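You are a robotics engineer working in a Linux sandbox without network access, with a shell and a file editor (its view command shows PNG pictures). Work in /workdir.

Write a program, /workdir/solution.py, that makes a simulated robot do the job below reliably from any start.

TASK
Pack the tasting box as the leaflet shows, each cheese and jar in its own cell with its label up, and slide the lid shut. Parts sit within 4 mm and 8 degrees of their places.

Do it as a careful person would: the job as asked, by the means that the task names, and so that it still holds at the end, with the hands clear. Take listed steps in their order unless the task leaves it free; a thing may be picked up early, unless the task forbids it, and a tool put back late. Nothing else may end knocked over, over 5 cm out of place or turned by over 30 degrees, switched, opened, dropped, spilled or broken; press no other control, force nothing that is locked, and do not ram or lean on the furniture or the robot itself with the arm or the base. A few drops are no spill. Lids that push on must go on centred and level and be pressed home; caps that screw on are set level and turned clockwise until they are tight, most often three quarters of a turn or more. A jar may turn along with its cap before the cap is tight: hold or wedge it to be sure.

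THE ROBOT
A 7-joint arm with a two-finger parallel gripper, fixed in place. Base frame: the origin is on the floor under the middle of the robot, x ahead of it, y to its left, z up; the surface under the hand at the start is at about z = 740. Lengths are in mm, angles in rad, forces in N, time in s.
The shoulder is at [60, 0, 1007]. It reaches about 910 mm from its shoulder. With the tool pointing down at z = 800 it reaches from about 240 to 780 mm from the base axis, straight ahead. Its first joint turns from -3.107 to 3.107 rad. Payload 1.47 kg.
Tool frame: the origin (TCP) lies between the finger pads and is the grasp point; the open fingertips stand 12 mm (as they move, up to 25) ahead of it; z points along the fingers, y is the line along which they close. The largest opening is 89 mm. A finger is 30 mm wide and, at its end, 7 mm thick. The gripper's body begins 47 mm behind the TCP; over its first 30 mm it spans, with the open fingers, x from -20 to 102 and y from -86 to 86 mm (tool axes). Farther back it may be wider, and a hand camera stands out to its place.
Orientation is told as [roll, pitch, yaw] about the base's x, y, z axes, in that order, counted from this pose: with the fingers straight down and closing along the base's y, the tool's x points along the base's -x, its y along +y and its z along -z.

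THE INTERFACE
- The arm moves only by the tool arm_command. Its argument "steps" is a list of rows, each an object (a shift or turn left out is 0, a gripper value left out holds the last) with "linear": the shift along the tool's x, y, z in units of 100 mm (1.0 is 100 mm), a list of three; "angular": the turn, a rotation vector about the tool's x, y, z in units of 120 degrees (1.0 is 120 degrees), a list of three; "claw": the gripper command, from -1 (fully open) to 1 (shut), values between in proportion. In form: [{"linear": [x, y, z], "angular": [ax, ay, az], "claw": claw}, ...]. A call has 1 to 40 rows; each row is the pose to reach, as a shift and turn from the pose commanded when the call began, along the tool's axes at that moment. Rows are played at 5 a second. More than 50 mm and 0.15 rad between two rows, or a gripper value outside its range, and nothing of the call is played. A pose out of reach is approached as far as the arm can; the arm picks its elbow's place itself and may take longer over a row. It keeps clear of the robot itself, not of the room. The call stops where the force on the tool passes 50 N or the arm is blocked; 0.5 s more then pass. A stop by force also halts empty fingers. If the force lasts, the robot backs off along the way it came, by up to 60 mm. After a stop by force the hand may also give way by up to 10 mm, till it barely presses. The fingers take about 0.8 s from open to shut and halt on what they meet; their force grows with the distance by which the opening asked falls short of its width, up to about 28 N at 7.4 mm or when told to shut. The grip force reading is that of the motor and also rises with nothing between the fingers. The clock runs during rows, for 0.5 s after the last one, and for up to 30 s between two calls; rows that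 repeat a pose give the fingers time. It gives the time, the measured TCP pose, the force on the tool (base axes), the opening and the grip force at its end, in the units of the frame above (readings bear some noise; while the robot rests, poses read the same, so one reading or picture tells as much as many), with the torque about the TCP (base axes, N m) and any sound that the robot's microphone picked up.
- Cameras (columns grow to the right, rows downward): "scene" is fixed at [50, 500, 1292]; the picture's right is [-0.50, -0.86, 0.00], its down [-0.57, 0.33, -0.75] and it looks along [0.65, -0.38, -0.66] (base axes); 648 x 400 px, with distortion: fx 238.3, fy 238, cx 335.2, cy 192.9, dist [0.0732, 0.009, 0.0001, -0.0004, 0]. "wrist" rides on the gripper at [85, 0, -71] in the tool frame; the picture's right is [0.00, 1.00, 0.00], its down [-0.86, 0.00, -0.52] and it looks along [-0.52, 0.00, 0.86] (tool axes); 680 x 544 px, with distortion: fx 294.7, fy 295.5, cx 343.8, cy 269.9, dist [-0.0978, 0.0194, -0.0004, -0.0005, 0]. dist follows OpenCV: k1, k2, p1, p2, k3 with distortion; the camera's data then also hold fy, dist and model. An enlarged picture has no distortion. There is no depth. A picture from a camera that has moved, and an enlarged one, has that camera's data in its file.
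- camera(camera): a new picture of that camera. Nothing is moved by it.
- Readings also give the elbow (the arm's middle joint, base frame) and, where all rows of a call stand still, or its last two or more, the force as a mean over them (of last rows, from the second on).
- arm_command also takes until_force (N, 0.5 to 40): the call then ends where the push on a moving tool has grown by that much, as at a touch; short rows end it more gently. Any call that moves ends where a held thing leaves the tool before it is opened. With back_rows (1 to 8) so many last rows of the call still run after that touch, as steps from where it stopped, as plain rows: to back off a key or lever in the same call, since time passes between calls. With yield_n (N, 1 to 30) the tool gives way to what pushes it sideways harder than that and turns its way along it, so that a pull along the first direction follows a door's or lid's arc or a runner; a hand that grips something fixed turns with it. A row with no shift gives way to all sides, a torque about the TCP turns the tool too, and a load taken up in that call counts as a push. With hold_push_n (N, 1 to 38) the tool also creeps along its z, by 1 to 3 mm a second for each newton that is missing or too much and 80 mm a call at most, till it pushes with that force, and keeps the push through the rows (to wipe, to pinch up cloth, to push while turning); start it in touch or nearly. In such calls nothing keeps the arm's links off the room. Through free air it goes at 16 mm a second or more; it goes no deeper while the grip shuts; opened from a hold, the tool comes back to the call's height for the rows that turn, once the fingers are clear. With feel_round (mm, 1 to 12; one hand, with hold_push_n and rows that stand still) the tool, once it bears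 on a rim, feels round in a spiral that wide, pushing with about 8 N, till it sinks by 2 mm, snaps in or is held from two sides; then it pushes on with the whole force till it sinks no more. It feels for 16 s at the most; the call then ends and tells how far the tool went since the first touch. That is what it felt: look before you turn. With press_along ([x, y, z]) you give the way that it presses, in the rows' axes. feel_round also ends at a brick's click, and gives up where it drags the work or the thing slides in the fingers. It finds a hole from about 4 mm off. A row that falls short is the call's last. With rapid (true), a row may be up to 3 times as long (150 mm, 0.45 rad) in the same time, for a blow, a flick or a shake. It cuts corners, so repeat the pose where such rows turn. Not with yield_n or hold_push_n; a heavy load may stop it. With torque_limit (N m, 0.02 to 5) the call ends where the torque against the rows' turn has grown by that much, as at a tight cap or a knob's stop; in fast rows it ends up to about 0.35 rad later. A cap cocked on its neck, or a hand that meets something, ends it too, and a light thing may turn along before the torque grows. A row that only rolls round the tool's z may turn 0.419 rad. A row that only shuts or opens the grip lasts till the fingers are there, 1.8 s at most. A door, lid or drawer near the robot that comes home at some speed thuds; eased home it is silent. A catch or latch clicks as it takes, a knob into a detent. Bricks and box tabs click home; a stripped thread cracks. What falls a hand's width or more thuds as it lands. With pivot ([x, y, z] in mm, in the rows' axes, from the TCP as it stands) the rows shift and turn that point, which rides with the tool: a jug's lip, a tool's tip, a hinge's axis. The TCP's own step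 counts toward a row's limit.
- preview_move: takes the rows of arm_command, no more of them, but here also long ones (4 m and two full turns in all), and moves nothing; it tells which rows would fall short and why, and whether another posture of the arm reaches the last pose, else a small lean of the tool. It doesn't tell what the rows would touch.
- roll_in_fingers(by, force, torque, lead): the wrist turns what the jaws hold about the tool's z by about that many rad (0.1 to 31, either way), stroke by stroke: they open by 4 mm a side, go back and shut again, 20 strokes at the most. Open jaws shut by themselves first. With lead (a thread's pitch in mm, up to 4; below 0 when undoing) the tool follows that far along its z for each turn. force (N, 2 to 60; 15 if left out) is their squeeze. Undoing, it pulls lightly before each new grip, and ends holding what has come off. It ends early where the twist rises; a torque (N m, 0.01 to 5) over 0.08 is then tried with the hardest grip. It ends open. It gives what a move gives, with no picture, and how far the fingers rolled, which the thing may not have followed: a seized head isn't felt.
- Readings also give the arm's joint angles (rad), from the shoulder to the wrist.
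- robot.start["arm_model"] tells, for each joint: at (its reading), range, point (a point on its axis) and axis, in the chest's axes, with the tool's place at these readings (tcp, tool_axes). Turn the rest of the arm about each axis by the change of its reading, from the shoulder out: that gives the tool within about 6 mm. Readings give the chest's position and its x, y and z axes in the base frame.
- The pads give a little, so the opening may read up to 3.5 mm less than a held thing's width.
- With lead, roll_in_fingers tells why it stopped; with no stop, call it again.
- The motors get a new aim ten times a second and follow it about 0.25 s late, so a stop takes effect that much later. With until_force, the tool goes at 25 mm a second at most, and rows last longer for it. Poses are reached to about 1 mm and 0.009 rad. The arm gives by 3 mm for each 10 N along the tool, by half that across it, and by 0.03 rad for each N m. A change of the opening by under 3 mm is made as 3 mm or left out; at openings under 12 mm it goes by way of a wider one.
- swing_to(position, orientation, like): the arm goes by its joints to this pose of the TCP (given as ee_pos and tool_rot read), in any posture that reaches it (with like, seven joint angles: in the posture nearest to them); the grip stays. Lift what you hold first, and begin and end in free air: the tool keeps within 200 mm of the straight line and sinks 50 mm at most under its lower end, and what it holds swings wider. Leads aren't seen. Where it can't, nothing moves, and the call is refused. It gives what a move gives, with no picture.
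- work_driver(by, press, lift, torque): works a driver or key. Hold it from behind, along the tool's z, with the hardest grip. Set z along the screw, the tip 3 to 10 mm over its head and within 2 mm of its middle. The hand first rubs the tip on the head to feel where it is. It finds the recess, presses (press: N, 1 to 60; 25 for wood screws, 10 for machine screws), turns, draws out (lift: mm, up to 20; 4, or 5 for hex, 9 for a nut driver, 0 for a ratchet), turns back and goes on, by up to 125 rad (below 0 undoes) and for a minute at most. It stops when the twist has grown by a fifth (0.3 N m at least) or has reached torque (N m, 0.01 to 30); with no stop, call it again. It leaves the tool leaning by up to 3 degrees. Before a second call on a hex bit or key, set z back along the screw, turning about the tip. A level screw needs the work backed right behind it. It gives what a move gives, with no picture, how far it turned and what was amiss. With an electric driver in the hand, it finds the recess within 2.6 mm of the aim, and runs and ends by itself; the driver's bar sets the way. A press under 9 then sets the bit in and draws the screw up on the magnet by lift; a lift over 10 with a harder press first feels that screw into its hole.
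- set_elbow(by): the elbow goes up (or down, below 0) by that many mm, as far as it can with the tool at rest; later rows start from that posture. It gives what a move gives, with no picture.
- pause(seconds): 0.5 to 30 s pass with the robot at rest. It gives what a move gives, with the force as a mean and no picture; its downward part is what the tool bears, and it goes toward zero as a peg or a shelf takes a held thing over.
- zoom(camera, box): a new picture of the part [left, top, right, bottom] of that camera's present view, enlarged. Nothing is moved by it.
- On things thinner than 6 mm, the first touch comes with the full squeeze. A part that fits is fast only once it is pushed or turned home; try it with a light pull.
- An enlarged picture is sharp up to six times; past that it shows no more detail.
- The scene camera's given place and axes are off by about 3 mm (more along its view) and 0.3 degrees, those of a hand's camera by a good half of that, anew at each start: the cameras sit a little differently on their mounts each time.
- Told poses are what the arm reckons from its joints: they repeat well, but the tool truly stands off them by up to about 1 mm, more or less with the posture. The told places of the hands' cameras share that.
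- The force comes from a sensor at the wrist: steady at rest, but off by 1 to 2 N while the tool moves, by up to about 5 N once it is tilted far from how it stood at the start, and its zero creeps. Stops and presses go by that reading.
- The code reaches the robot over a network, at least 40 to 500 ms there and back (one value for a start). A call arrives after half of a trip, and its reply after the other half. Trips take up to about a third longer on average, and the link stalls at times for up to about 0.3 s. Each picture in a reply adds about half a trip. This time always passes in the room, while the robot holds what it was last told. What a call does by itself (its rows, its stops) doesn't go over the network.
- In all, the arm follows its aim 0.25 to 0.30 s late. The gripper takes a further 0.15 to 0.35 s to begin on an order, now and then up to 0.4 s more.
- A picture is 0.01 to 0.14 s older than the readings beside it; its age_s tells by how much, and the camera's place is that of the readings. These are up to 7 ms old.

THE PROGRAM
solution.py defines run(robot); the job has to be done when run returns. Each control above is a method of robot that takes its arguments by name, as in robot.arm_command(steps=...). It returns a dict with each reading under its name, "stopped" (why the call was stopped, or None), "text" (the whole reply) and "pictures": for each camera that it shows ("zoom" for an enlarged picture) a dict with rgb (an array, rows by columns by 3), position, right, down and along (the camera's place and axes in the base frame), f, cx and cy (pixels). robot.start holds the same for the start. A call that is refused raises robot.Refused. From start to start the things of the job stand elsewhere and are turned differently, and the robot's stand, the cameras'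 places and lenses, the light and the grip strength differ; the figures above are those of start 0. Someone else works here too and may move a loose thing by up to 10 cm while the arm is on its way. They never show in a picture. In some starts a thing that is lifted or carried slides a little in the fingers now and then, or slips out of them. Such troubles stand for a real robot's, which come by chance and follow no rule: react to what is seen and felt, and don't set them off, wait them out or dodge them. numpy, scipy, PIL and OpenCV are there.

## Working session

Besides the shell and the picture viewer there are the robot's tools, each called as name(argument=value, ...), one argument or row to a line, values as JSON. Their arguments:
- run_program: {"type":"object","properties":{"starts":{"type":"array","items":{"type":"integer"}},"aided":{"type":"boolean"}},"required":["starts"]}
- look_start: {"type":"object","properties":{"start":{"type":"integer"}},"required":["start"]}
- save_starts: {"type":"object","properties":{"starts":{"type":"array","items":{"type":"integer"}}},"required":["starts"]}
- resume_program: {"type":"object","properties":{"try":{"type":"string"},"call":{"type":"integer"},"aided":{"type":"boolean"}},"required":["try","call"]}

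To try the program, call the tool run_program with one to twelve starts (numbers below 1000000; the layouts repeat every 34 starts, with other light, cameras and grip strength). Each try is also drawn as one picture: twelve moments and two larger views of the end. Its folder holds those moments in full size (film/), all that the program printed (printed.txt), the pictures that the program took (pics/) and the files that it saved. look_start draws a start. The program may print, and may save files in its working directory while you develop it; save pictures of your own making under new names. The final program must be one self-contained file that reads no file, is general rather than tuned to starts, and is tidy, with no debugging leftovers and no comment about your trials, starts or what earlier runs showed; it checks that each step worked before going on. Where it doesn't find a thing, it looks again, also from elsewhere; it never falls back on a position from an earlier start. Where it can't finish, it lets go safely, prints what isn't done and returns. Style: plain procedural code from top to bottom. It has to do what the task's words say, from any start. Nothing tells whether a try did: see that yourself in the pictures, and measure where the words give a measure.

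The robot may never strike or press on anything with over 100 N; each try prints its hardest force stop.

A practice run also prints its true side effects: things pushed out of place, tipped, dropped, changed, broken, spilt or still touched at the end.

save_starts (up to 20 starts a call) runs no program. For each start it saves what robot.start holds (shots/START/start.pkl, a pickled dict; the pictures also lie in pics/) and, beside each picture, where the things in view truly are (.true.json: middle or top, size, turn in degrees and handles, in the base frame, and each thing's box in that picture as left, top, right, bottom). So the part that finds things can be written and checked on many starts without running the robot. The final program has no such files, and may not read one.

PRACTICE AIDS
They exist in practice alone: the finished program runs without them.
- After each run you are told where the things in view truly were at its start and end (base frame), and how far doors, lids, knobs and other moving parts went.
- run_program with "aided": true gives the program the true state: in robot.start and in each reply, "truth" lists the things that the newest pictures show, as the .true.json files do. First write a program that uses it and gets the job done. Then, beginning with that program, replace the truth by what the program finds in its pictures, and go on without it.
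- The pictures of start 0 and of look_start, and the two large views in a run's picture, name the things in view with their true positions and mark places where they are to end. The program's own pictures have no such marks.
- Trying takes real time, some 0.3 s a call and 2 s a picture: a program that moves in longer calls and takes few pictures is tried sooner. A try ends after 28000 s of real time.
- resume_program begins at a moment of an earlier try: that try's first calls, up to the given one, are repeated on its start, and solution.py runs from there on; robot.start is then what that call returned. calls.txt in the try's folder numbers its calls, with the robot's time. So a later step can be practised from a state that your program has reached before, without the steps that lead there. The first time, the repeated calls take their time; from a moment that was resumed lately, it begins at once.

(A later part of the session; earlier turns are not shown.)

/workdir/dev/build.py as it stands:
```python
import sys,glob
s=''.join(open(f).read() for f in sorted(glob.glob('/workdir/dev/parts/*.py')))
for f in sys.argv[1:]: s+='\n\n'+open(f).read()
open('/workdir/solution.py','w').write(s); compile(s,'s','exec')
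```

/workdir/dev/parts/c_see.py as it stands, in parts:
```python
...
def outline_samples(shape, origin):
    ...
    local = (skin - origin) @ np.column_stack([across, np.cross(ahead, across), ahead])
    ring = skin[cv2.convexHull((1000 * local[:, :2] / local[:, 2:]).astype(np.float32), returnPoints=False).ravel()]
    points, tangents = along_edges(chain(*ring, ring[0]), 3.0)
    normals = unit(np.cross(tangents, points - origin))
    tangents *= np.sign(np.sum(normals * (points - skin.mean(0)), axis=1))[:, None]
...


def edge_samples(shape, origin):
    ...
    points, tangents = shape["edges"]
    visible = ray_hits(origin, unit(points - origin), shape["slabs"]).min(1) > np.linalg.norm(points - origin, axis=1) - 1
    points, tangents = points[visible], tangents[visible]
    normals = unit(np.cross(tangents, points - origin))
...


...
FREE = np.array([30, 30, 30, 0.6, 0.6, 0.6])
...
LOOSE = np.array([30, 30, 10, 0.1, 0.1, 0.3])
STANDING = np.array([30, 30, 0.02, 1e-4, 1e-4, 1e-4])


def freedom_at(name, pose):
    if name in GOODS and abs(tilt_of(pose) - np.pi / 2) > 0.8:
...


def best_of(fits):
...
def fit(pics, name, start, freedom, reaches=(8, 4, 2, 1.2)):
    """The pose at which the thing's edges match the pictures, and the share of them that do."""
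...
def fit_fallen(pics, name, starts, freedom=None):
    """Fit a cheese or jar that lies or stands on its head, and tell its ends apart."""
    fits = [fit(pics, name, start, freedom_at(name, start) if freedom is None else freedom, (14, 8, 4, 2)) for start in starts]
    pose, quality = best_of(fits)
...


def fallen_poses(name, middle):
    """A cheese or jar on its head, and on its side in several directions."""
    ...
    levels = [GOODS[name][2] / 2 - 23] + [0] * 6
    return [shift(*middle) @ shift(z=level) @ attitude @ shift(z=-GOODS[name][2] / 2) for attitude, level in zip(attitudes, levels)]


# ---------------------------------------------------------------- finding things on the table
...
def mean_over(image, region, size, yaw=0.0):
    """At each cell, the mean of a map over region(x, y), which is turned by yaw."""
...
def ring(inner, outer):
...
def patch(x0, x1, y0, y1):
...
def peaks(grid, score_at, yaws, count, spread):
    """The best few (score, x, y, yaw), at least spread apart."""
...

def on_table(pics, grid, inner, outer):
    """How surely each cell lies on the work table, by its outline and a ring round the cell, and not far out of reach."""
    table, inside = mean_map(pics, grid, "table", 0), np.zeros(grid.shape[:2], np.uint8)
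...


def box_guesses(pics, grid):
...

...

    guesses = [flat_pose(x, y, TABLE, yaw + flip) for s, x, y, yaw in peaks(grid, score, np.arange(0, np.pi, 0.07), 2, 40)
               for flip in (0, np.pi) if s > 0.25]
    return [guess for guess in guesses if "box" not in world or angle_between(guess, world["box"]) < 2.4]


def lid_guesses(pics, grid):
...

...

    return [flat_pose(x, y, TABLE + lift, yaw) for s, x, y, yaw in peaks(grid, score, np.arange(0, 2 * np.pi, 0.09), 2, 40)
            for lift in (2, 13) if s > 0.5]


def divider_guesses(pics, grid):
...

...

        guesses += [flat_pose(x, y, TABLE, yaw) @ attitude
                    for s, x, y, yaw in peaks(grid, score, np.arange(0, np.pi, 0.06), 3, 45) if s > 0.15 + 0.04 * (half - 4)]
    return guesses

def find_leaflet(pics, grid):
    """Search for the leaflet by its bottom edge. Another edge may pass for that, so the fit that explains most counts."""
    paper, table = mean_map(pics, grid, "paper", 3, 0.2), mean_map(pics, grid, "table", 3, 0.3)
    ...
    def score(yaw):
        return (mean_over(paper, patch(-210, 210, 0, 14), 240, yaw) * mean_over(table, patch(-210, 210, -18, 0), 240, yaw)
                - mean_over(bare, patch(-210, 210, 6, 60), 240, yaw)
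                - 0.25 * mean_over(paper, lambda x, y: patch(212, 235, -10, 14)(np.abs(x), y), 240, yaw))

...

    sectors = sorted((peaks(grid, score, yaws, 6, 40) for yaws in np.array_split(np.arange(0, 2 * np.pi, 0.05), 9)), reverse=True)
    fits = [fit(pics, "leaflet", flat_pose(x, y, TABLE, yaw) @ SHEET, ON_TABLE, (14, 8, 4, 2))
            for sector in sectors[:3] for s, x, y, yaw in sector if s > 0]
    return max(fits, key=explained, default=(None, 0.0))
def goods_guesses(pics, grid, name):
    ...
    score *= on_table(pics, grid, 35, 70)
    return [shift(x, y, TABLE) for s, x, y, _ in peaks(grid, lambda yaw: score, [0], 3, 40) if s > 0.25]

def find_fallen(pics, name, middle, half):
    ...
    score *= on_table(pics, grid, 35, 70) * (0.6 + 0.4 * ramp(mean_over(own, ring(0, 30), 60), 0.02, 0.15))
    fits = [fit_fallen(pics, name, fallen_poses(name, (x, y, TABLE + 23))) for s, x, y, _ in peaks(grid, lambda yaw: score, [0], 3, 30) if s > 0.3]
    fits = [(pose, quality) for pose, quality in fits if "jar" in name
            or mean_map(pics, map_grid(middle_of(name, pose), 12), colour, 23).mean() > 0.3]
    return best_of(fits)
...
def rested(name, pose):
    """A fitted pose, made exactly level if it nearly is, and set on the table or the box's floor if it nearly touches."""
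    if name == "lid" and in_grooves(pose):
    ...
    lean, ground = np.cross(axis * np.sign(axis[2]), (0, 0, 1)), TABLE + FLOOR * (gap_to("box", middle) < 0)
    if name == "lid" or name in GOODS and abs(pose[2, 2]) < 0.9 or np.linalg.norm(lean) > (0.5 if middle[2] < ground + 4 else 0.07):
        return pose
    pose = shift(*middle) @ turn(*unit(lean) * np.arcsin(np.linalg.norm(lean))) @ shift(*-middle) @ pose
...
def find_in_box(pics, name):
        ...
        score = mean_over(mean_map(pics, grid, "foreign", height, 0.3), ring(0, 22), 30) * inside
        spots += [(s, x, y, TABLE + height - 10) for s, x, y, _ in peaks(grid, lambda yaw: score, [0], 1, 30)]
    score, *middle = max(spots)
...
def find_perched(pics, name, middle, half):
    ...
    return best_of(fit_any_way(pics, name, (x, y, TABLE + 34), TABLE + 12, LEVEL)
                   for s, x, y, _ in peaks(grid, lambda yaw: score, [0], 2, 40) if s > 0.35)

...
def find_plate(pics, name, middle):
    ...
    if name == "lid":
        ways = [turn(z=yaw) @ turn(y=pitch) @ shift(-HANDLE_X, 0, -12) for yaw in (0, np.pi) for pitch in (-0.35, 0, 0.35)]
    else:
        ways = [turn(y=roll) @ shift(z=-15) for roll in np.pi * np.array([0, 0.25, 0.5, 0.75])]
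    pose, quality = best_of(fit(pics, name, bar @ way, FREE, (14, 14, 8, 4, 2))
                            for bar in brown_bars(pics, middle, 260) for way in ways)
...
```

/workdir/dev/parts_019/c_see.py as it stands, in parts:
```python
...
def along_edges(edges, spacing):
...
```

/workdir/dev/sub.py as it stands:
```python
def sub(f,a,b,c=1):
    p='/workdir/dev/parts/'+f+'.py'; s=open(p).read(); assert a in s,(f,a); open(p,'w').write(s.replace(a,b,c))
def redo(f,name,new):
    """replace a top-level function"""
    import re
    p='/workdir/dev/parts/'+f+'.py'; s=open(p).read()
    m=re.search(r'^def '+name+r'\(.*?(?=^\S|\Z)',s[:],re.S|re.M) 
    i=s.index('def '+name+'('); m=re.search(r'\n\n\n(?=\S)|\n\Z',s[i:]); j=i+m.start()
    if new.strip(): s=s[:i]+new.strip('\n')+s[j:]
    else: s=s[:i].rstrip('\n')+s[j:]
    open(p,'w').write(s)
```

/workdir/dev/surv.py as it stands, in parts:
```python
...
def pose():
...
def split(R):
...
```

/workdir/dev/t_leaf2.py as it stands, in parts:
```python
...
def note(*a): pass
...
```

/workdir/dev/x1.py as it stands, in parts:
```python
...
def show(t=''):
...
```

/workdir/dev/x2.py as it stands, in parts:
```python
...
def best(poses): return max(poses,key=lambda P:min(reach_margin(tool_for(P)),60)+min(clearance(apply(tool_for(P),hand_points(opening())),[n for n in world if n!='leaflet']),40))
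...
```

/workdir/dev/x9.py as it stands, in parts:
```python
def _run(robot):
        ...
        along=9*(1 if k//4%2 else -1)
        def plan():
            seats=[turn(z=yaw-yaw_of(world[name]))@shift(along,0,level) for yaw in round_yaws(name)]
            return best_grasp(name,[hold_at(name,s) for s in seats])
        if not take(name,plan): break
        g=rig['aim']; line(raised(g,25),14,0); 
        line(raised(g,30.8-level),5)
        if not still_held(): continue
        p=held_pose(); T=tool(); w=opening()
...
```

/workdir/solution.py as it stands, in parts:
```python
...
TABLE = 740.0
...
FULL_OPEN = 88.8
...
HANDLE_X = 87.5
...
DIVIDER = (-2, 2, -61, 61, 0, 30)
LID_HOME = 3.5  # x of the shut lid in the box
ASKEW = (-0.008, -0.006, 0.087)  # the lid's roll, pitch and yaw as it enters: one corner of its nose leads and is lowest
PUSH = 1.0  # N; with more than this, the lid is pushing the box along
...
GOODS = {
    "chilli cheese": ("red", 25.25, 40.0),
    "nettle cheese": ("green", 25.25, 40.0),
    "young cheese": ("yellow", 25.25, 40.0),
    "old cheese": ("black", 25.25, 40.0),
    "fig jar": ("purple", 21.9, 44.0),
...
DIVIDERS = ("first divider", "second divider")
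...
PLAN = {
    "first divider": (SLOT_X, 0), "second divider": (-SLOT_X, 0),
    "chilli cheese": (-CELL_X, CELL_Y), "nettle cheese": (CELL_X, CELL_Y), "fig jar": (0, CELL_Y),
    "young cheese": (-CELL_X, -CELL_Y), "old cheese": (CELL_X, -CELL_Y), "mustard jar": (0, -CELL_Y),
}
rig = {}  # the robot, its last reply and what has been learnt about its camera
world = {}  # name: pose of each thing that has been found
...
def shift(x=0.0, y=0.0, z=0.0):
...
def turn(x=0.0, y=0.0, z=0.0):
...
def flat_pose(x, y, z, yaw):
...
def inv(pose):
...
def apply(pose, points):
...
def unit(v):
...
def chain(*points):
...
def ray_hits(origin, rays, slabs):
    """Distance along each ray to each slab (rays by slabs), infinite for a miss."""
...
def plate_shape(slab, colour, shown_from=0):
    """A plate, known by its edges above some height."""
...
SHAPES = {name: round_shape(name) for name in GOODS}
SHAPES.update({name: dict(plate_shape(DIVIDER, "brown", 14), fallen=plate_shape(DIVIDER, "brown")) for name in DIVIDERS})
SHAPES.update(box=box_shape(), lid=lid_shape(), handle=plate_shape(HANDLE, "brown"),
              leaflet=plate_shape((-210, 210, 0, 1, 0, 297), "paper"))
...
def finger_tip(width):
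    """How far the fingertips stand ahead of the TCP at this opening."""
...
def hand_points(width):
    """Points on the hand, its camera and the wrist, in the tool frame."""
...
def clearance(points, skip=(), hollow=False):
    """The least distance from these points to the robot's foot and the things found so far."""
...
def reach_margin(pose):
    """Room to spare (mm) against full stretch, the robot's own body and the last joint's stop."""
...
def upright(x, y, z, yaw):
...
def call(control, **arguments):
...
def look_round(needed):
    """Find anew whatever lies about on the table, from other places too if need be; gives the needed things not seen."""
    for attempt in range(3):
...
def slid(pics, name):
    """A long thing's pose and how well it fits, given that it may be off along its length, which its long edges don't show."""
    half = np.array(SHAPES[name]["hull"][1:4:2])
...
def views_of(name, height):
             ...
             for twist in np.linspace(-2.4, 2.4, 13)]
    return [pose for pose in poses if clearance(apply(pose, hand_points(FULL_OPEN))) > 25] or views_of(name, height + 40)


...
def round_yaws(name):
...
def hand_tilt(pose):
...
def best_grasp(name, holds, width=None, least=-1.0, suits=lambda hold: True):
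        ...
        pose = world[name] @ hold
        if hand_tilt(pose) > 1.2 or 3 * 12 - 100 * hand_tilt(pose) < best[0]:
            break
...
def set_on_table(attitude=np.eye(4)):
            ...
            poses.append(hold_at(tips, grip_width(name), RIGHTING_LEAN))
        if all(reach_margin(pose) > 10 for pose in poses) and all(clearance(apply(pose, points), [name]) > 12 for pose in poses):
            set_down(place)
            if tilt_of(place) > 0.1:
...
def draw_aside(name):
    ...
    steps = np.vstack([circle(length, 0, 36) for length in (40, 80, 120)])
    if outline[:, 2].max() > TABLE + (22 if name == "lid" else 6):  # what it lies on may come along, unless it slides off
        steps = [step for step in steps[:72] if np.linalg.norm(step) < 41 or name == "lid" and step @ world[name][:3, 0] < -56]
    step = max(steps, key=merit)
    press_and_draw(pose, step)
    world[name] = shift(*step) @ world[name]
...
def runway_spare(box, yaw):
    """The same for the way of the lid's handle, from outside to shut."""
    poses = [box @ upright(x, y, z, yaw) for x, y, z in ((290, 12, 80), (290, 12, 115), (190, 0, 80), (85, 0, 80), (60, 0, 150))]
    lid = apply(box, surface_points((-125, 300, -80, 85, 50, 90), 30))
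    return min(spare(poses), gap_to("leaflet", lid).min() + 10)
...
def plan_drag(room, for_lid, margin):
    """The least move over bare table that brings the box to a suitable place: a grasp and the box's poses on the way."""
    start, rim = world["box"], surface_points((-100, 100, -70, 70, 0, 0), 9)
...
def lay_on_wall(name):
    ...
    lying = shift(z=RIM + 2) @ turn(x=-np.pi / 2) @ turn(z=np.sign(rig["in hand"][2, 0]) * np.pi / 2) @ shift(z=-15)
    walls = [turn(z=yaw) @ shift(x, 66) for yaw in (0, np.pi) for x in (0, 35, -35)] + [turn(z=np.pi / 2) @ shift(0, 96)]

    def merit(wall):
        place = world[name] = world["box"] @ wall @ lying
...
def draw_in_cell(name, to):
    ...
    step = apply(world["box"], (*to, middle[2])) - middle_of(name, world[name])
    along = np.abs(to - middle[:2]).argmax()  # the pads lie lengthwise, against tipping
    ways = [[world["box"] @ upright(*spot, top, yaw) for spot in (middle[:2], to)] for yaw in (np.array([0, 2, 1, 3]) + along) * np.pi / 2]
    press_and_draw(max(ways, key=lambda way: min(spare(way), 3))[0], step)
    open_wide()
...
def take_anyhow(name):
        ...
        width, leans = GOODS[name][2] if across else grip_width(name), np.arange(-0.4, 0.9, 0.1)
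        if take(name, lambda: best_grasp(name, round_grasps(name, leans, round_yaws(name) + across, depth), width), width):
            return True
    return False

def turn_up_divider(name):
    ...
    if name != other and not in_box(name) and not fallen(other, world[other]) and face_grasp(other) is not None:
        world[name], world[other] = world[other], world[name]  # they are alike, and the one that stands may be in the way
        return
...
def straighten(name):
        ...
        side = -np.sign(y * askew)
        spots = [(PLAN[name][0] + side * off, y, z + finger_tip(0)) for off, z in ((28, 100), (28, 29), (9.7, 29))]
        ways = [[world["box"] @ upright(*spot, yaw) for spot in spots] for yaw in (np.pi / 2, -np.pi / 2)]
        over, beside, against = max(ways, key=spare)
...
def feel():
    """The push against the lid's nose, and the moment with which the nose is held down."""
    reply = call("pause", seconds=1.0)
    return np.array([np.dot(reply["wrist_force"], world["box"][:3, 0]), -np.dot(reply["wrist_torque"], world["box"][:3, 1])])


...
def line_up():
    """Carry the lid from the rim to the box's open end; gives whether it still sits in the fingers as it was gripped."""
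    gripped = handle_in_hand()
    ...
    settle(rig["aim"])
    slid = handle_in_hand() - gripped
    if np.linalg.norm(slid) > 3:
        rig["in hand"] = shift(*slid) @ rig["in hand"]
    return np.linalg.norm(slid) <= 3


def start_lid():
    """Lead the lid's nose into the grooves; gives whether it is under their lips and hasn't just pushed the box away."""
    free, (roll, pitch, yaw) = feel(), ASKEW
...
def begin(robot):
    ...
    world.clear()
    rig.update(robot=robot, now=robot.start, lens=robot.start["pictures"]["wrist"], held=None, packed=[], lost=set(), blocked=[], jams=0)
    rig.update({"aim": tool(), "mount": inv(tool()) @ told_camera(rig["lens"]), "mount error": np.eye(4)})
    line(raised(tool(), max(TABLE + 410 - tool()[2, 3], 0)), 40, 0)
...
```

```bash
cd /workdir && cat > dev/e.py <<'E'
exec(open('/workdir/dev/sub.py').read())
sub('a_head','ASKEW = (-0.008, -0.006, 0.087)  # the lid\'s roll, pitch and yaw as it enters: one corner of its nose leads and is lowest',
 'ASKEW = (-0.008, -0.006, 0.087)  # the lid\'s roll, pitch and yaw as it enters: its nose\'s lowest corner leads')
sub('a_head','''SHAPES.update({name: dict(plate_shape(DIVIDER, "brown", 14), fallen=plate_shape(DIVIDER, "brown")) for name in DIVIDERS})
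''','''SHAPES.update(dict.fromkeys(DIVIDERS, dict(plate_shape(DIVIDER, "brown", 14), fallen=plate_shape(DIVIDER, "brown"))))
''')
sub('c_see','''    ring = skin[cv2.convexHull((1000 * local[:, :2] / local[:, 2:]).astype(np.float32), returnPoints=False).ravel()]
    points, tangents = along_edges(chain(*ring, ring[0]), 3.0)
''','''    rim = skin[cv2.convexHull((1000 * local[:, :2] / local[:, 2:]).astype(np.float32), returnPoints=False).ravel()]
    points, tangents = along_edges(chain(*rim, rim[0]), 3.0)
''')
sub('c_see','''    visible = ray_hits(origin, unit(points - origin), shape["slabs"]).min(1) > np.linalg.norm(points - origin, axis=1) - 1
''','''    first_hit = ray_hits(origin, unit(points - origin), shape["slabs"]).min(1)
    visible = first_hit > np.linalg.norm(points - origin, axis=1) - 1
''')
sub('c_see','''STANDING = np.array([30, 30, 0.02, 1e-4, 1e-4, 1e-4])
''','''STANDING = np.array([30, 30, 0.02, 1e-4, 1e-4, 1e-4])
ROUGH = (14, 8, 4, 2)  # how far edges are looked for, round by round, when a fit starts from a rough guess
''')
p='/workdir/dev/parts/c_see.py'; s=open(p).read(); a,b=s.split('def freedom_at',1)
open(p,'w').write(a+'def freedom_at'+b.replace('(14, 8, 4, 2)','ROUGH').replace('(14, 14, 8, 4, 2)','(14, *ROUGH)'))
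sub('c_see','''    return [shift(*middle) @ shift(z=level) @ attitude @ shift(z=-GOODS[name][2] / 2) for attitude, level in zip(attitudes, levels)]
''','''    return [shift(*middle) @ shift(z=level) @ attitude @ shift(z=-GOODS[name][2] / 2)
            for attitude, level in zip(attitudes, levels)]
''')
sub('c_see','''def on_table(pics, grid, inner, outer):
    """How surely each cell lies on the work table, by its outline and a ring round the cell, and not far out of reach."""''',
'''def round_peaks(grid, score, count, spread):
    """The same for a score that has no direction: (score, x, y)."""
    return [peak[:3] for peak in peaks(grid, lambda _: score, [0], count, spread)]


def on_table(pics, grid, inner, outer):
    """How surely each cell lies on the work table, by its outline and a ring round the cell, and near enough."""''')
sub('c_see','''    guesses = [flat_pose(x, y, TABLE, yaw + flip) for s, x, y, yaw in peaks(grid, score, np.arange(0, np.pi, 0.07), 2, 40)
               for flip in (0, np.pi) if s > 0.25]
''','''    found = peaks(grid, score, np.arange(0, np.pi, 0.07), 2, 40)
    guesses = [flat_pose(x, y, TABLE, yaw + flip) for s, x, y, yaw in found for flip in (0, np.pi) if s > 0.25]
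''')
sub('c_see','''    return [flat_pose(x, y, TABLE + lift, yaw) for s, x, y, yaw in peaks(grid, score, np.arange(0, 2 * np.pi, 0.09), 2, 40)
            for lift in (2, 13) if s > 0.5]
''','''    found = peaks(grid, score, np.arange(0, 2 * np.pi, 0.09), 2, 40)
    return [flat_pose(x, y, TABLE + height, yaw) for s, x, y, yaw in found for height in (2, 13) if s > 0.5]
''')
sub('c_see','''        guesses += [flat_pose(x, y, TABLE, yaw) @ attitude
                    for s, x, y, yaw in peaks(grid, score, np.arange(0, np.pi, 0.06), 3, 45) if s > 0.15 + 0.04 * (half - 4)]
''','''        found = peaks(grid, score, np.arange(0, np.pi, 0.06), 3, 45)
        guesses += [flat_pose(x, y, TABLE, yaw) @ attitude for s, x, y, yaw in found if s > 0.15 + 0.04 * (half - 4)]
''')
sub('c_see','Search for the leaflet by its bottom edge. Another edge may pass for that, so the fit that explains most counts.','Search for the leaflet by its bottom edge. Another edge may pass for that, so the fit that explains most wins.')
sub('c_see','''        return (mean_over(paper, patch(-210, 210, 0, 14), 240, yaw) * mean_over(table, patch(-210, 210, -18, 0), 240, yaw)
''','''        return (mean_over(paper, patch(-210, 210, 0, 14), 240, yaw)
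                * mean_over(table, patch(-210, 210, -18, 0), 240, yaw)
''')
sub('c_see','''    sectors = sorted((peaks(grid, score, yaws, 6, 40) for yaws in np.array_split(np.arange(0, 2 * np.pi, 0.05), 9)), reverse=True)
''','''    sectors = [peaks(grid, score, yaws, 6, 40) for yaws in np.array_split(np.arange(0, 2 * np.pi, 0.05), 9)]
''')
sub('c_see','for sector in sectors[:3] for s','for sector in sorted(sectors)[-3:] for s')
sub('c_see','for s, x, y, _ in peaks(grid, lambda yaw: score, [0], 3, 40) if s > 0.25]','for s, x, y in round_peaks(grid, score, 3, 40) if s > 0.25]')
sub('c_see','''    fits = [fit_fallen(pics, name, fallen_poses(name, (x, y, TABLE + 23))) for s, x, y, _ in peaks(grid, lambda yaw: score, [0], 3, 30) if s > 0.3]
''','''    fits = [fit_fallen(pics, name, fallen_poses(name, (x, y, TABLE + 23)))
            for s, x, y in round_peaks(grid, score, 3, 30) if s > 0.3]
''')
sub('c_see','for s, x, y, _ in peaks(grid, lambda yaw: score, [0], 1, 30)]','for s, x, y in round_peaks(grid, score, 1, 30)]')
sub('c_see','for s, x, y, _ in peaks(grid, lambda yaw: score, [0], 2, 40) if s > 0.35)','for s, x, y in round_peaks(grid, score, 2, 40) if s > 0.35)')
sub('c_see','A fitted pose, made exactly level if it nearly is, and set on the table or the box\'s floor if it nearly touches.','A fitted pose, made level if it nearly is, and set on the table or the box\'s floor if it nearly touches.')
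sub('c_see','''    if name == "lid" or name in GOODS and abs(pose[2, 2]) < 0.9 or np.linalg.norm(lean) > (0.5 if middle[2] < ground + 4 else 0.07):
''','''    leans = np.linalg.norm(lean) > (0.5 if middle[2] < ground + 4 else 0.07)
    if leans or name == "lid" or name in GOODS and abs(pose[2, 2]) < 0.9:
''')
sub('c_see','''    leaning = best_of(fit(pics, name, shift(*middle) @ turn(z=yaw) @ turn(y=0.5) @ turn(z=-yaw) @ shift(z=-20), FREE, ROUGH)
                      for yaw in np.arange(4) * np.pi / 2)
''','''    tilts = [turn(z=yaw) @ turn(y=0.5) @ turn(z=-yaw) for yaw in np.arange(4) * np.pi / 2]
    leaning = best_of(fit(pics, name, shift(*middle) @ tilt @ shift(z=-20), FREE, ROUGH) for tilt in tilts)
''')
sub('c_see','''        ways = [turn(z=yaw) @ turn(y=pitch) @ shift(-HANDLE_X, 0, -12) for yaw in (0, np.pi) for pitch in (-0.35, 0, 0.35)]
''','''        ways = [turn(z=yaw) @ turn(y=pitch) @ shift(-HANDLE_X, 0, -12)
                for yaw in (0, np.pi) for pitch in (-0.35, 0, 0.35)]
''')
sub('d_look','Find anew whatever lies about on the table, from other places too if need be; gives the needed things not seen.','Find anew whatever lies on the table, from other places too if need be; gives the needed things not seen.')
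sub('d_look','A long thing\'s pose and how well it fits, given that it may be off along its length, which its long edges don\'t show.','A long thing\'s pose and how well it fits, if it may be off along its length, which its long edges don\'t show.')
sub('d_look','''    return [pose for pose in poses if clearance(apply(pose, hand_points(FULL_OPEN))) > 25] or views_of(name, height + 40)
''','''    clear = [pose for pose in poses if clearance(apply(pose, hand_points(FULL_OPEN))) > 25]
    return clear or views_of(name, height + 40)
''')
sub('e_take','''        if all(reach_margin(pose) > 10 for pose in poses) and all(clearance(apply(pose, points), [name]) > 12 for pose in poses):
''','''        if all(reach_margin(pose) > 10 and clearance(apply(pose, points), [name]) > 12 for pose in poses):
''')
sub('e_take','''    if outline[:, 2].max() > TABLE + (22 if name == "lid" else 6):  # what it lies on may come along, unless it slides off
        steps = [step for step in steps[:72] if np.linalg.norm(step) < 41 or name == "lid" and step @ world[name][:3, 0] < -56]
''','''    if outline[:, 2].max() > TABLE + (22 if name == "lid" else 6):  # what it lies on may come along
        steps = [step for step in steps[:72]
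                 if np.linalg.norm(step) < 41 or name == "lid" and step @ world[name][:3, 0] < -56]
''')
sub('f_box','''    poses = [box @ upright(x, y, z, yaw) for x, y, z in ((290, 12, 80), (290, 12, 115), (190, 0, 80), (85, 0, 80), (60, 0, 150))]
''','''    stations = (290, 12, 80), (290, 12, 115), (190, 0, 80), (85, 0, 80), (60, 0, 150)
    poses = [box @ upright(*station, yaw) for station in stations]
''')
sub('f_box','The least move over bare table that brings the box to a suitable place: a grasp and the box\'s poses on the way.','The least move over bare table that brings the box to a suitable place: a grasp and its poses on the way.')
sub('g_pack','''    walls = [turn(z=yaw) @ shift(x, 66) for yaw in (0, np.pi) for x in (0, 35, -35)] + [turn(z=np.pi / 2) @ shift(0, 96)]
''','''    walls = [turn(z=yaw) @ shift(x, 66) for yaw in (0, np.pi) for x in (0, 35, -35)]
    walls.append(turn(z=np.pi / 2) @ shift(0, 96))
''')
sub('g_pack','''    along = np.abs(to - middle[:2]).argmax()  # the pads lie lengthwise, against tipping
    ways = [[world["box"] @ upright(*spot, top, yaw) for spot in (middle[:2], to)] for yaw in (np.array([0, 2, 1, 3]) + along) * np.pi / 2]
''','''    quarters = np.abs(to - middle[:2]).argmax() + np.array([0, 2, 1, 3])  # the pads lie lengthwise, against tipping
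    ways = [[world["box"] @ upright(*end, top, yaw) for end in (middle[:2], to)] for yaw in quarters * np.pi / 2]
''')
sub('g_pack','''        if take(name, lambda: best_grasp(name, round_grasps(name, leans, round_yaws(name) + across, depth), width), width):
            return True
''','''
        def plan():
            return best_grasp(name, round_grasps(name, leans, round_yaws(name) + across, depth), width)

        if take(name, plan, width):
            return True
''')
sub('g_pack','# they are alike, and the one that stands may be in the way','# they are alike; the standing one may be in the way')
sub('g_pack','ways = [[world["box"] @ upright(*spot, yaw) for spot in spots] for yaw','ways = [[world["box"] @ upright(*station, yaw) for station in stations] for yaw')
sub('g_pack','''        spots = [(PLAN[name][0] + side * off, y, z + finger_tip(0))''','''        stations = [(PLAN[name][0] + side * off, y, z + finger_tip(0))''')
sub('h_lid','''    reply = call("pause", seconds=1.0)
    return np.array([np.dot(reply["wrist_force"], world["box"][:3, 0]), -np.dot(reply["wrist_torque"], world["box"][:3, 1])])
''','''    reply, box = call("pause", seconds=1.0), world["box"]
    return np.array([np.dot(reply["wrist_force"], box[:3, 0]), -np.dot(reply["wrist_torque"], box[:3, 1])])
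''')
sub('h_lid','Carry the lid from the rim to the box\'s open end; gives whether it still sits in the fingers as it was gripped.','Carry the lid from the rim to the box\'s open end; gives whether it still sits in the fingers as gripped.')
sub('h_lid','Lead the lid\'s nose into the grooves; gives whether it is under their lips and hasn\'t just pushed the box away.','Lead the lid\'s nose into the grooves; gives whether it is under their lips and hasn\'t pushed the box away.')
sub('h_lid','''    slid = handle_in_hand() - gripped
    note(f"nose slid {slid.round(1).tolist()}", inv(world["box"]) @ held_pose() @ shift(-95.5))
    if np.linalg.norm(slid) > 3:
        rig["in hand"] = shift(*slid) @ rig["in hand"]
    return np.linalg.norm(slid) <= 3
''','''    slip = handle_in_hand() - gripped
    note(f"nose slid {slip.round(1).tolist()}", inv(world["box"]) @ held_pose() @ shift(-95.5))
    if np.linalg.norm(slip) > 3:
        rig["in hand"] = shift(*slip) @ rig["in hand"]
    return np.linalg.norm(slip) <= 3
''')
sub('z_run','''    rig.update(robot=robot, now=robot.start, lens=robot.start["pictures"]["wrist"], held=None, packed=[], lost=set(), blocked=[], jams=0)
''','''    rig.update(robot=robot, now=robot.start, lens=robot.start["pictures"]["wrist"])
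    rig.update(held=None, packed=[], lost=set(), blocked=[], jams=0)
''')
sub('e_take','3 * 12 - 100 * hand_tilt(pose) < best[0]','36 - 100 * hand_tilt(pose) < best[0]')
E
python3 dev/e.py && python3 dev/final.py; awk 'length>120{print FNR": "$0}' solution.py; sed -n '/^def square_elbow/,/^def travel/p' solution.py
```

```text
2345 lines; 0 over 120; 120 longest
def square_elbow():
    """Swing the elbow back into the upright plane through the hand, where all joints have room to spare."""
    pose, joints = rig["aim"], rig["now"]["joint angles"]
    _, bearing, _, twist = polar(pose)[:4]
    like = [bearing, joints[1] * np.cos(joints[2]), 0, joints[3], 0, joints[5], -twist]
    try:
        call("swing_to", position=pose[:3, 3].tolist(), like=[float(angle) for angle in like],
             orientation=Rotation.from_matrix((pose @ DOWN)[:3, :3]).as_euler("xyz").tolist())
    except rig["robot"].Refused:
        return
    rig["aim"] = tool()


def travel(goal):
```

```bash
cd /workdir && python3 dev/build.py dev/note.py dev/leaf.py
```

```text
(no output)
```

run_program(
  starts=[103,104,105,106,107,108,109,110,111,112,113,114],
)

```text
start 103: the program ran to its end; ended at 517 s after 288 calls; force stops 0; side effects: none; picture: runs/060_start103/film.png
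truly, at the start (base frame, mm): open tasting box middle [700.0, 237.0, 773.0], turned 159.0 degrees; cross divider middle [539.0, 428.0, 761.0], turned -65.0 degrees; cross divider middle [564.0, 373.0, 761.0], turned -65.0 degrees; baby chilli cheese middle [387.0, 443.0, 760.0], turned -10.0 degrees; mini fig jam jar middle [244.0, 346.0, 762.0], turned 91.0 degrees; baby nettle cheese middle [362.0, 358.0, 760.0], turned -135.0 degrees; baby young cheese middle [352.0, 550.0, 760.0], turned -150.0 degrees; mini mustard jar middle [537.0, 95.0, 762.0], turned 55.0 degrees; baby old cheese middle [665.0, 33.0, 760.0], turned -177.0 degrees; sliding box lid middle [930.0, 31.0, 758.0], turned -143.0 degrees
truly, at the end (base frame, mm): open tasting box middle [643.0, 196.0, 773.0], turned 160.0 degrees; sliding box lid middle [640.0, 197.0, 803.0], turned 159.0 degrees; divider block middle [551.0, 400.0, 748.0], turned -65.0 degrees; leaflet middle [884.0, 417.0, 873.0], turned -40.0 degrees; lid rest middle [822.0, -46.0, 747.0], turned -75.0 degrees
done packing [0.5, -0.3, 1.2, 0.5, 0.6, 0.6, 1.0, 1.1]
The box is packed and shut.

start 104: the program ran to its end; ended at 668 s after 364 calls; force stops 0; side effects: none; picture: runs/060_start104/film.png
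truly, at the start (base frame, mm): open tasting box middle [661.0, 157.0, 773.0], turned 69.0 degrees; cross divider middle [635.0, 473.0, 761.0], turned -89.0 degrees; cross divider middle [636.0, 413.0, 761.0], turned -89.0 degrees; baby chilli cheese middle [459.0, 661.0, 760.0], turned -148.0 degrees; mini fig jam jar middle [492.0, 210.0, 762.0], turned 70.0 degrees; baby nettle cheese middle [661.0, 560.0, 760.0], turned 2.0 degrees; baby young cheese middle [512.0, 376.0, 760.0], turned -114.0 degrees; mini mustard jar middle [486.0, 541.0, 762.0], turned 0.0 degrees; baby old cheese middle [422.0, 303.0, 760.0], turned -31.0 degrees; sliding box lid middle [625.0, -217.0, 760.0], turned -130.0 degrees
truly, at the end (base frame, mm): open tasting box middle [662.0, 155.0, 773.0], turned 108.0 degrees; sliding box lid middle [661.0, 158.0, 803.0], turned 108.0 degrees; leaflet middle [909.0, 154.0, 873.0], turned -80.0 degrees; divider block middle [636.0, 443.0, 748.0], turned -88.0 degrees; lid rest middle [575.0, -138.0, 747.0], turned -67.0 degrees
done packing [0.1, -0.4, 1.2, 1.4, 0.9, 1.0, 2.2, 1.5]
The box is packed and shut.

start 105: the program ran to its end; ended at 630 s after 373 calls; force stops 0; side effects: none; picture: runs/060_start105/film.png
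truly, at the start (base frame, mm): open tasting box middle [602.0, 134.0, 773.0], turned -97.0 degrees; cross divider middle [543.0, 492.0, 761.0], turned -112.0 degrees; cross divider middle [520.0, 437.0, 761.0], turned -112.0 degrees; baby chilli cheese middle [417.0, 468.0, 760.0], turned 97.0 degrees; mini fig jam jar middle [464.0, 251.0, 762.0], turned -144.0 degrees; baby nettle cheese middle [405.0, 567.0, 760.0], turned 86.0 degrees; baby young cheese middle [459.0, 333.0, 760.0], turned 138.0 degrees; mini mustard jar middle [542.0, 302.0, 762.0], turned 109.0 degrees; baby old cheese middle [435.0, 159.0, 760.0], turned -62.0 degrees; sliding box lid middle [421.0, -29.0, 761.0], turned 90.0 degrees; lid rest middle [360.0, -5.0, 747.0], turned -100.0 degrees
truly, at the end (base frame, mm): open tasting box middle [614.0, 126.0, 773.0], turned -136.0 degrees; sliding box lid middle [612.0, 124.0, 803.0], turned -136.0 degrees; leaflet middle [850.0, 224.0, 873.0], turned -94.0 degrees; lid rest middle [360.0, -5.0, 747.0], turned -100.0 degrees; divider block middle [531.0, 464.0, 748.0], turned -112.0 degrees
[316] LOST nettle cheese ([354.6, 484.3, 797.1], [0.15, 0.06, -4.38]) 
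done packing [-0.1, -0.2, 0.4, 1.4, 2.0, 0.6, 0.7, 0.6]
The box is packed and shut.

start 106: the program ran to its end; ended at 714 s after 392 calls; force stops 0; side effects: none; picture: runs/060_start106/film.png
truly, at the start (base frame, mm): open tasting box middle [612.0, 118.0, 773.0], turned -105.0 degrees; cross divider middle [544.0, 366.0, 761.0], turned -38.0 degrees; cross divider middle [592.0, 330.0, 761.0], turned -38.0 degrees; baby chilli cheese middle [348.0, 478.0, 760.0], turned -58.0 degrees; mini fig jam jar middle [517.0, 475.0, 762.0], turned -37.0 degrees; baby nettle cheese middle [389.0, 356.0, 760.0], turned 31.0 degrees; baby young cheese middle [331.0, 291.0, 760.0], turned 16.0 degrees; mini mustard jar middle [450.0, 50.0, 762.0], turned 53.0 degrees; baby old cheese middle [409.0, 246.0, 760.0], turned 147.0 degrees; sliding box lid middle [804.0, -64.0, 760.0], turned 13.0 degrees; divider block middle [568.0, 348.0, 748.0], turned -38.0 degrees
truly, at the end (base frame, mm): open tasting box middle [613.0, 121.0, 773.0], turned -105.0 degrees; sliding box lid middle [612.0, 118.0, 803.0], turned -105.0 degrees; divider block middle [568.0, 348.0, 748.0], turned -38.0 degrees; leaflet middle [887.0, 340.0, 873.0], turned -50.0 degrees; lid rest middle [787.0, -159.0, 747.0], turned -36.0 degrees
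[353] LOST old cheese ([409.6, 246.7, 797.8], [0.15, -0.06, 12.08]) 
[396] LOST old cheese ([413.6, 112.3, 815.0], [-0.22, 0.09, 9.1]) 
done packing [-0.2, 0.1, 0.5, 1.4, 2.1, 1.4, 1.1, 0.7]
The box is packed and shut.

start 107: the program ran to its end; ended at 615 s after 333 calls; force stops 0; side effects: none; picture: runs/060_start107/film.png
truly, at the start (base frame, mm): open tasting box middle [462.0, 196.0, 773.0], turned 178.0 degrees; cross divider middle [560.0, 449.0, 761.0], turned -93.0 degrees; cross divider middle [557.0, 389.0, 761.0], turned -93.0 degrees; baby chilli cheese middle [577.0, 566.0, 760.0], turned 27.0 degrees; mini fig jam jar middle [296.0, 342.0, 762.0], turned 8.0 degrees; baby nettle cheese middle [406.0, 445.0, 760.0], turned -72.0 degrees; baby young cheese middle [386.0, 545.0, 760.0], turned 36.0 degrees; mini mustard jar middle [366.0, 671.0, 762.0], turned -174.0 degrees; baby old cheese middle [298.0, 226.0, 760.0], turned 38.0 degrees; sliding box lid middle [388.0, -84.0, 761.0], turned -124.0 degrees; divider block middle [558.0, 419.0, 748.0], turned -93.0 degrees; leaflet middle [772.0, 159.0, 873.0], turned -86.0 degrees
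truly, at the end (base frame, mm): open tasting box middle [474.0, 196.0, 773.0], turned 178.0 degrees; sliding box lid middle [471.0, 196.0, 803.0], turned 178.0 degrees; leaflet middle [772.0, 159.0, 873.0], turned -86.0 degrees; divider block middle [558.0, 419.0, 748.0], turned -93.0 degrees; lid rest middle [323.0, -112.0, 747.0], turned -80.0 degrees
done packing [-0.0, -0.3, 1.1, 1.4, 0.6, 0.9, 0.5, 1.4]
The box is packed and shut.

start 108: the program ran to its end; ended at 350 s after 150 calls; force stops 0; side effects: tb chilli on the floor; picture: runs/060_start108/film.png
truly, at the start (base frame, mm): open tasting box middle [209.0, -418.0, 773.0], turned 172.0 degrees; cross divider middle [472.0, -558.0, 761.0], turned -165.0 degrees; cross divider middle [415.0, -573.0, 761.0], turned -165.0 degrees; baby chilli cheese middle [466.0, -247.0, 760.0], turned 147.0 degrees; mini fig jam jar middle [369.0, -341.0, 762.0], turned 124.0 degrees; baby nettle cheese middle [418.0, -446.0, 760.0], turned 142.0 degrees; baby young cheese middle [268.0, -557.0, 760.0], turned -114.0 degrees; mini mustard jar middle [619.0, -418.0, 762.0], turned 157.0 degrees; baby old cheese middle [271.0, -282.0, 760.0], turned 38.0 degrees; sliding box lid middle [-42.0, -322.0, 763.0], turned -163.0 degrees; leaflet middle [122.0, -728.0, 873.0], turned 173.0 degrees; divider block middle [444.0, -566.0, 748.0], turned -165.0 degrees
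truly, at the end (base frame, mm): open tasting box middle [210.0, -419.0, 773.0], turned 173.0 degrees; cross divider middle [241.0, -423.0, 760.0], turned 172.0 degrees; cross divider middle [179.0, -415.0, 760.0], turned 172.0 degrees; baby chilli cheese middle [367.0, -21.0, 20.0], turned -149.0 degrees; mini fig jam jar middle [369.0, -341.0, 762.0], turned 124.0 degrees; baby nettle cheese middle [418.0, -446.0, 760.0], turned 142.0 degrees; baby young cheese middle [268.0, -557.0, 760.0], turned -114.0 degrees; mini mustard jar middle [619.0, -418.0, 762.0], turned 157.0 degrees; baby old cheese middle [271.0, -282.0, 760.0], turned 38.0 degrees; sliding box lid middle [-42.0, -322.0, 763.0], turned -163.0 degrees
[177] LOST chilli cheese ([321.1, -200.5, 801.6], [-0.35, -0.1, 3.39]) 
Stopped: the chilli cheese is not to be seen.
Not done: the chilli cheese is not in its place; the nettle cheese is not in its place; the fig jar is not in

start 109: the program ran to its end; ended at 613 s after 331 calls; force stops 0; side effects: none; picture: runs/060_start109/film.png
truly, at the start (base frame, mm): open tasting box middle [634.0, 88.0, 773.0], turned -108.0 degrees; cross divider middle [525.0, 376.0, 761.0], turned -87.0 degrees; cross divider middle [528.0, 316.0, 761.0], turned -87.0 degrees; baby chilli cheese middle [441.0, 516.0, 760.0], turned 56.0 degrees; mini fig jam jar middle [480.0, 142.0, 762.0], turned 113.0 degrees; baby nettle cheese middle [411.0, 309.0, 760.0], turned -67.0 degrees; baby young cheese middle [679.0, 477.0, 760.0], turned 132.0 degrees; mini mustard jar middle [480.0, 645.0, 762.0], turned 98.0 degrees; baby old cheese middle [412.0, 18.0, 760.0], turned 134.0 degrees; sliding box lid middle [617.0, -170.0, 759.0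], turned -178.0 degrees; divider block middle [527.0, 346.0, 748.0], turned -87.0 degrees
truly, at the end (base frame, mm): open tasting box middle [635.0, 91.0, 773.0], turned -108.0 degrees; sliding box lid middle [634.0, 87.0, 803.0], turned -108.0 degrees; leaflet middle [883.0, 148.0, 873.0], turned -89.0 degrees; divider block middle [527.0, 346.0, 748.0], turned -87.0 degrees; lid rest middle [539.0, -199.0, 747.0], turned -83.0 degrees
done packing [-0.1, 0.3, 1.1, 1.7, 0.6, 0.3, 0.5, 0.4]
The box is packed and shut.

start 110: the program ran to its end; ended at 870 s after 439 calls; force stops 0; side effects: none; picture: runs/060_start110/film.png
truly, at the start (base frame, mm): open tasting box middle [552.0, 215.0, 773.0], turned -100.0 degrees; cross divider middle [568.0, 481.0, 761.0], turned -108.0 degrees; cross divider middle [550.0, 424.0, 761.0], turned -108.0 degrees; baby chilli cheese middle [407.0, 278.0, 760.0], turned -9.0 degrees; mini fig jam jar middle [361.0, 453.0, 762.0], turned -58.0 degrees; baby nettle cheese middle [389.0, 633.0, 760.0], turned 101.0 degrees; baby young cheese middle [610.0, 605.0, 760.0], turned -179.0 degrees; mini mustard jar middle [501.0, 587.0, 762.0], turned -125.0 degrees; baby old cheese middle [373.0, 92.0, 760.0], turned 124.0 degrees; sliding box lid middle [449.0, -216.0, 763.0], turned 66.0 degrees; divider block middle [559.0, 453.0, 748.0], turned -108.0 degrees
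truly, at the end (base frame, mm): open tasting box middle [554.0, 215.0, 773.0], turned -100.0 degrees; sliding box lid middle [553.0, 212.0, 803.0], turned -100.0 degrees; leaflet middle [844.0, 144.0, 873.0], turned -96.0 degrees; divider block middle [559.0, 453.0, 748.0], turned -108.0 degrees
done packing [0.1, 0.1, 1.0, 1.7, 0.2, 1.6, 1.0, 0.5]
The box is packed and shut.

start 111: the program ran to its end; ended at 703 s after 368 calls; force stops 0; side effects: none; picture: runs/060_start111/film.png
truly, at the start (base frame, mm): open tasting box middle [419.0, 147.0, 773.0], turned 79.0 degrees; cross divider middle [549.0, 438.0, 761.0], turned -65.0 degrees; cross divider middle [574.0, 383.0, 761.0], turned -65.0 degrees; baby chilli cheese middle [283.0, 248.0, 760.0], turned -15.0 degrees; mini fig jam jar middle [267.0, 510.0, 762.0], turned -102.0 degrees; baby nettle cheese middle [569.0, 196.0, 760.0], turned -139.0 degrees; baby young cheese middle [411.0, 582.0, 760.0], turned -148.0 degrees; mini mustard jar middle [394.0, 399.0, 762.0], turned 29.0 degrees; baby old cheese middle [313.0, 378.0, 760.0], turned 18.0 degrees; sliding box lid middle [345.0, -163.0, 759.0], turned 156.0 degrees
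truly, at the end (base frame, mm): open tasting box middle [420.0, 147.0, 773.0], turned 79.0 degrees; baby nettle cheese middle [401.0, 217.0, 765.0], turned 142.0 degrees; baby old cheese middle [465.0, 202.0, 765.0], turned 11.0 degrees; sliding box lid middle [405.0, 107.0, 815.0], turned 82.0 degrees; lid rest middle [361.0, -64.0, 747.0], turned -115.0 degrees; leaflet middle [757.0, 143.0, 873.0], turned -93.0 degrees; divider block middle [562.0, 410.0, 748.0], turned -65.0 degrees
[127] LOST second divider ([525.5, 259.6, 829.7], [-0.11, -0.17, 100.18]) 
[252] LOST nettle cheese ([400.7, 215.0, 771.6], [-0.28, 0.07, -78.68]) 
done packing [0.1, 0.1, 1.2, 2.0, 1.7, 0.5, 0.5, 0.5]
[538] LOST lid ([406.3, 110.5, 836.5], [-0.5, 0.51, 82.02]) 
Stopped: the lid is not to be seen.
Not done: the lid is not shut.

start 112: the program ran to its end; ended at 688 s after 322 calls; force stops 0; side effects: none; picture: runs/060_start112/film.png
truly, at the start (base frame, mm): open tasting box middle [321.0, 140.0, 773.0], turned -111.0 degrees; cross divider middle [511.0, 468.0, 761.0], turned -125.0 degrees; cross divider middle [476.0, 419.0, 761.0], turned -125.0 degrees; baby chilli cheese middle [249.0, 538.0, 760.0], turned -146.0 degrees; mini fig jam jar middle [367.0, 331.0, 762.0], turned 3.0 degrees; baby nettle cheese middle [347.0, 417.0, 760.0], turned 70.0 degrees; baby young cheese middle [254.0, 321.0, 760.0], turned -64.0 degrees; mini mustard jar middle [419.0, 589.0, 762.0], turned -46.0 degrees; baby old cheese middle [342.0, 593.0, 760.0], turned -174.0 degrees; sliding box lid middle [378.0, -146.0, 763.0], turned 88.0 degrees; leaflet middle [627.0, 62.0, 873.0], turned -70.0 degrees; lid rest middle [337.0, -124.0, 747.0], turned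 -105.0 degrees
truly, at the end (base frame, mm): open tasting box middle [324.0, 143.0, 773.0], turned -100.0 degrees; sliding box lid middle [323.0, 139.0, 803.0], turned -100.0 degrees; leaflet middle [627.0, 62.0, 873.0], turned -70.0 degrees; lid rest middle [337.0, -124.0, 747.0], turned -105.0 degrees; divider block middle [493.0, 444.0, 748.0], turned -125.0 degrees
done packing [0.0, 0.2, 0.5, 1.7, 0.4, 1.4, 0.5, 1.2]
[531] LOST lid ([380.6, -146.1, 816.8], [0.16, 0.23, 88.3]) 
The box is packed and shut.

start 113: the program ran to its end; ended at 592 s after 298 calls; force stops 0; side effects: none; picture: runs/060_start113/film.png
truly, at the start (base frame, mm): open tasting box middle [655.0, 138.0, 773.0], turned 96.0 degrees; cross divider middle [611.0, 368.0, 761.0], turned -79.0 degrees; cross divider middle [622.0, 309.0, 761.0], turned -79.0 degrees; baby chilli cheese middle [513.0, 431.0, 760.0], turned -87.0 degrees; mini fig jam jar middle [482.0, 56.0, 762.0], turned -14.0 degrees; baby nettle cheese middle [385.0, 276.0, 760.0], turned -125.0 degrees; baby young cheese middle [596.0, 487.0, 760.0], turned -12.0 degrees; mini mustard jar middle [498.0, 326.0, 762.0], turned -85.0 degrees; baby old cheese middle [617.0, -63.0, 760.0], turned 43.0 degrees; sliding box lid middle [595.0, -240.0, 759.0], turned -141.0 degrees; divider block middle [617.0, 338.0, 748.0], turned -79.0 degrees
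truly, at the end (base frame, mm): open tasting box middle [655.0, 139.0, 773.0], turned 96.0 degrees; sliding box lid middle [655.0, 142.0, 803.0], turned 96.0 degrees; leaflet middle [875.0, 206.0, 873.0], turned -95.0 degrees; divider block middle [617.0, 338.0, 748.0], turned -79.0 degrees
done packing [-0.2, -0.1, 1.6, 2.7, 0.4, 0.5, 0.0, 1.7]
The box is packed and shut.

start 114: the program ran to its end; ended at 946 s after 433 calls; force stops 0; side effects: none; picture: runs/060_start114/film.png
truly, at the start (base frame, mm): open tasting box middle [532.0, 129.0, 773.0], turned 26.0 degrees; cross divider middle [640.0, 463.0, 761.0], turned -92.0 degrees; cross divider middle [638.0, 403.0, 761.0], turned -92.0 degrees; baby chilli cheese middle [487.0, 561.0, 760.0], turned 68.0 degrees; mini fig jam jar middle [535.0, 294.0, 762.0], turned -82.0 degrees; baby nettle cheese middle [600.0, 572.0, 760.0], turned -171.0 degrees; baby young cheese middle [390.0, 486.0, 760.0], turned 12.0 degrees; mini mustard jar middle [416.0, 681.0, 762.0], turned -173.0 degrees; baby old cheese middle [412.0, 362.0, 760.0], turned -158.0 degrees; sliding box lid middle [554.0, -123.0, 760.0], turned -73.0 degrees; divider block middle [639.0, 433.0, 748.0], turned -92.0 degrees; leaflet middle [781.0, 81.0, 873.0], turned -94.0 degrees
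truly, at the end (base frame, mm): open tasting box middle [533.0, 119.0, 773.0], turned 75.0 degrees; sliding box lid middle [534.0, 122.0, 803.0], turned 75.0 degrees; leaflet middle [781.0, 81.0, 873.0], turned -94.0 degrees; lid rest middle [480.0, -73.0, 747.0], turned -109.0 degrees; divider block middle [639.0, 434.0, 748.0], turned -92.0 degrees
[323] LOST nettle cheese ([505.2, 458.8, 797.9], [0.3, 0.12, -21.86]) 
[519] LOST old cheese ([411.9, 361.8, 798.3], [0.0, -0.0, 22.51]) 
[568] LOST old cheese ([305.1, 252.7, 796.7], [0.09, -0.21, 22.28]) 
done packing [-0.4, -0.9, 1.2, 1.1, 0.2, 0.4, 0.9, 0.7]
The box is packed and shut.
```

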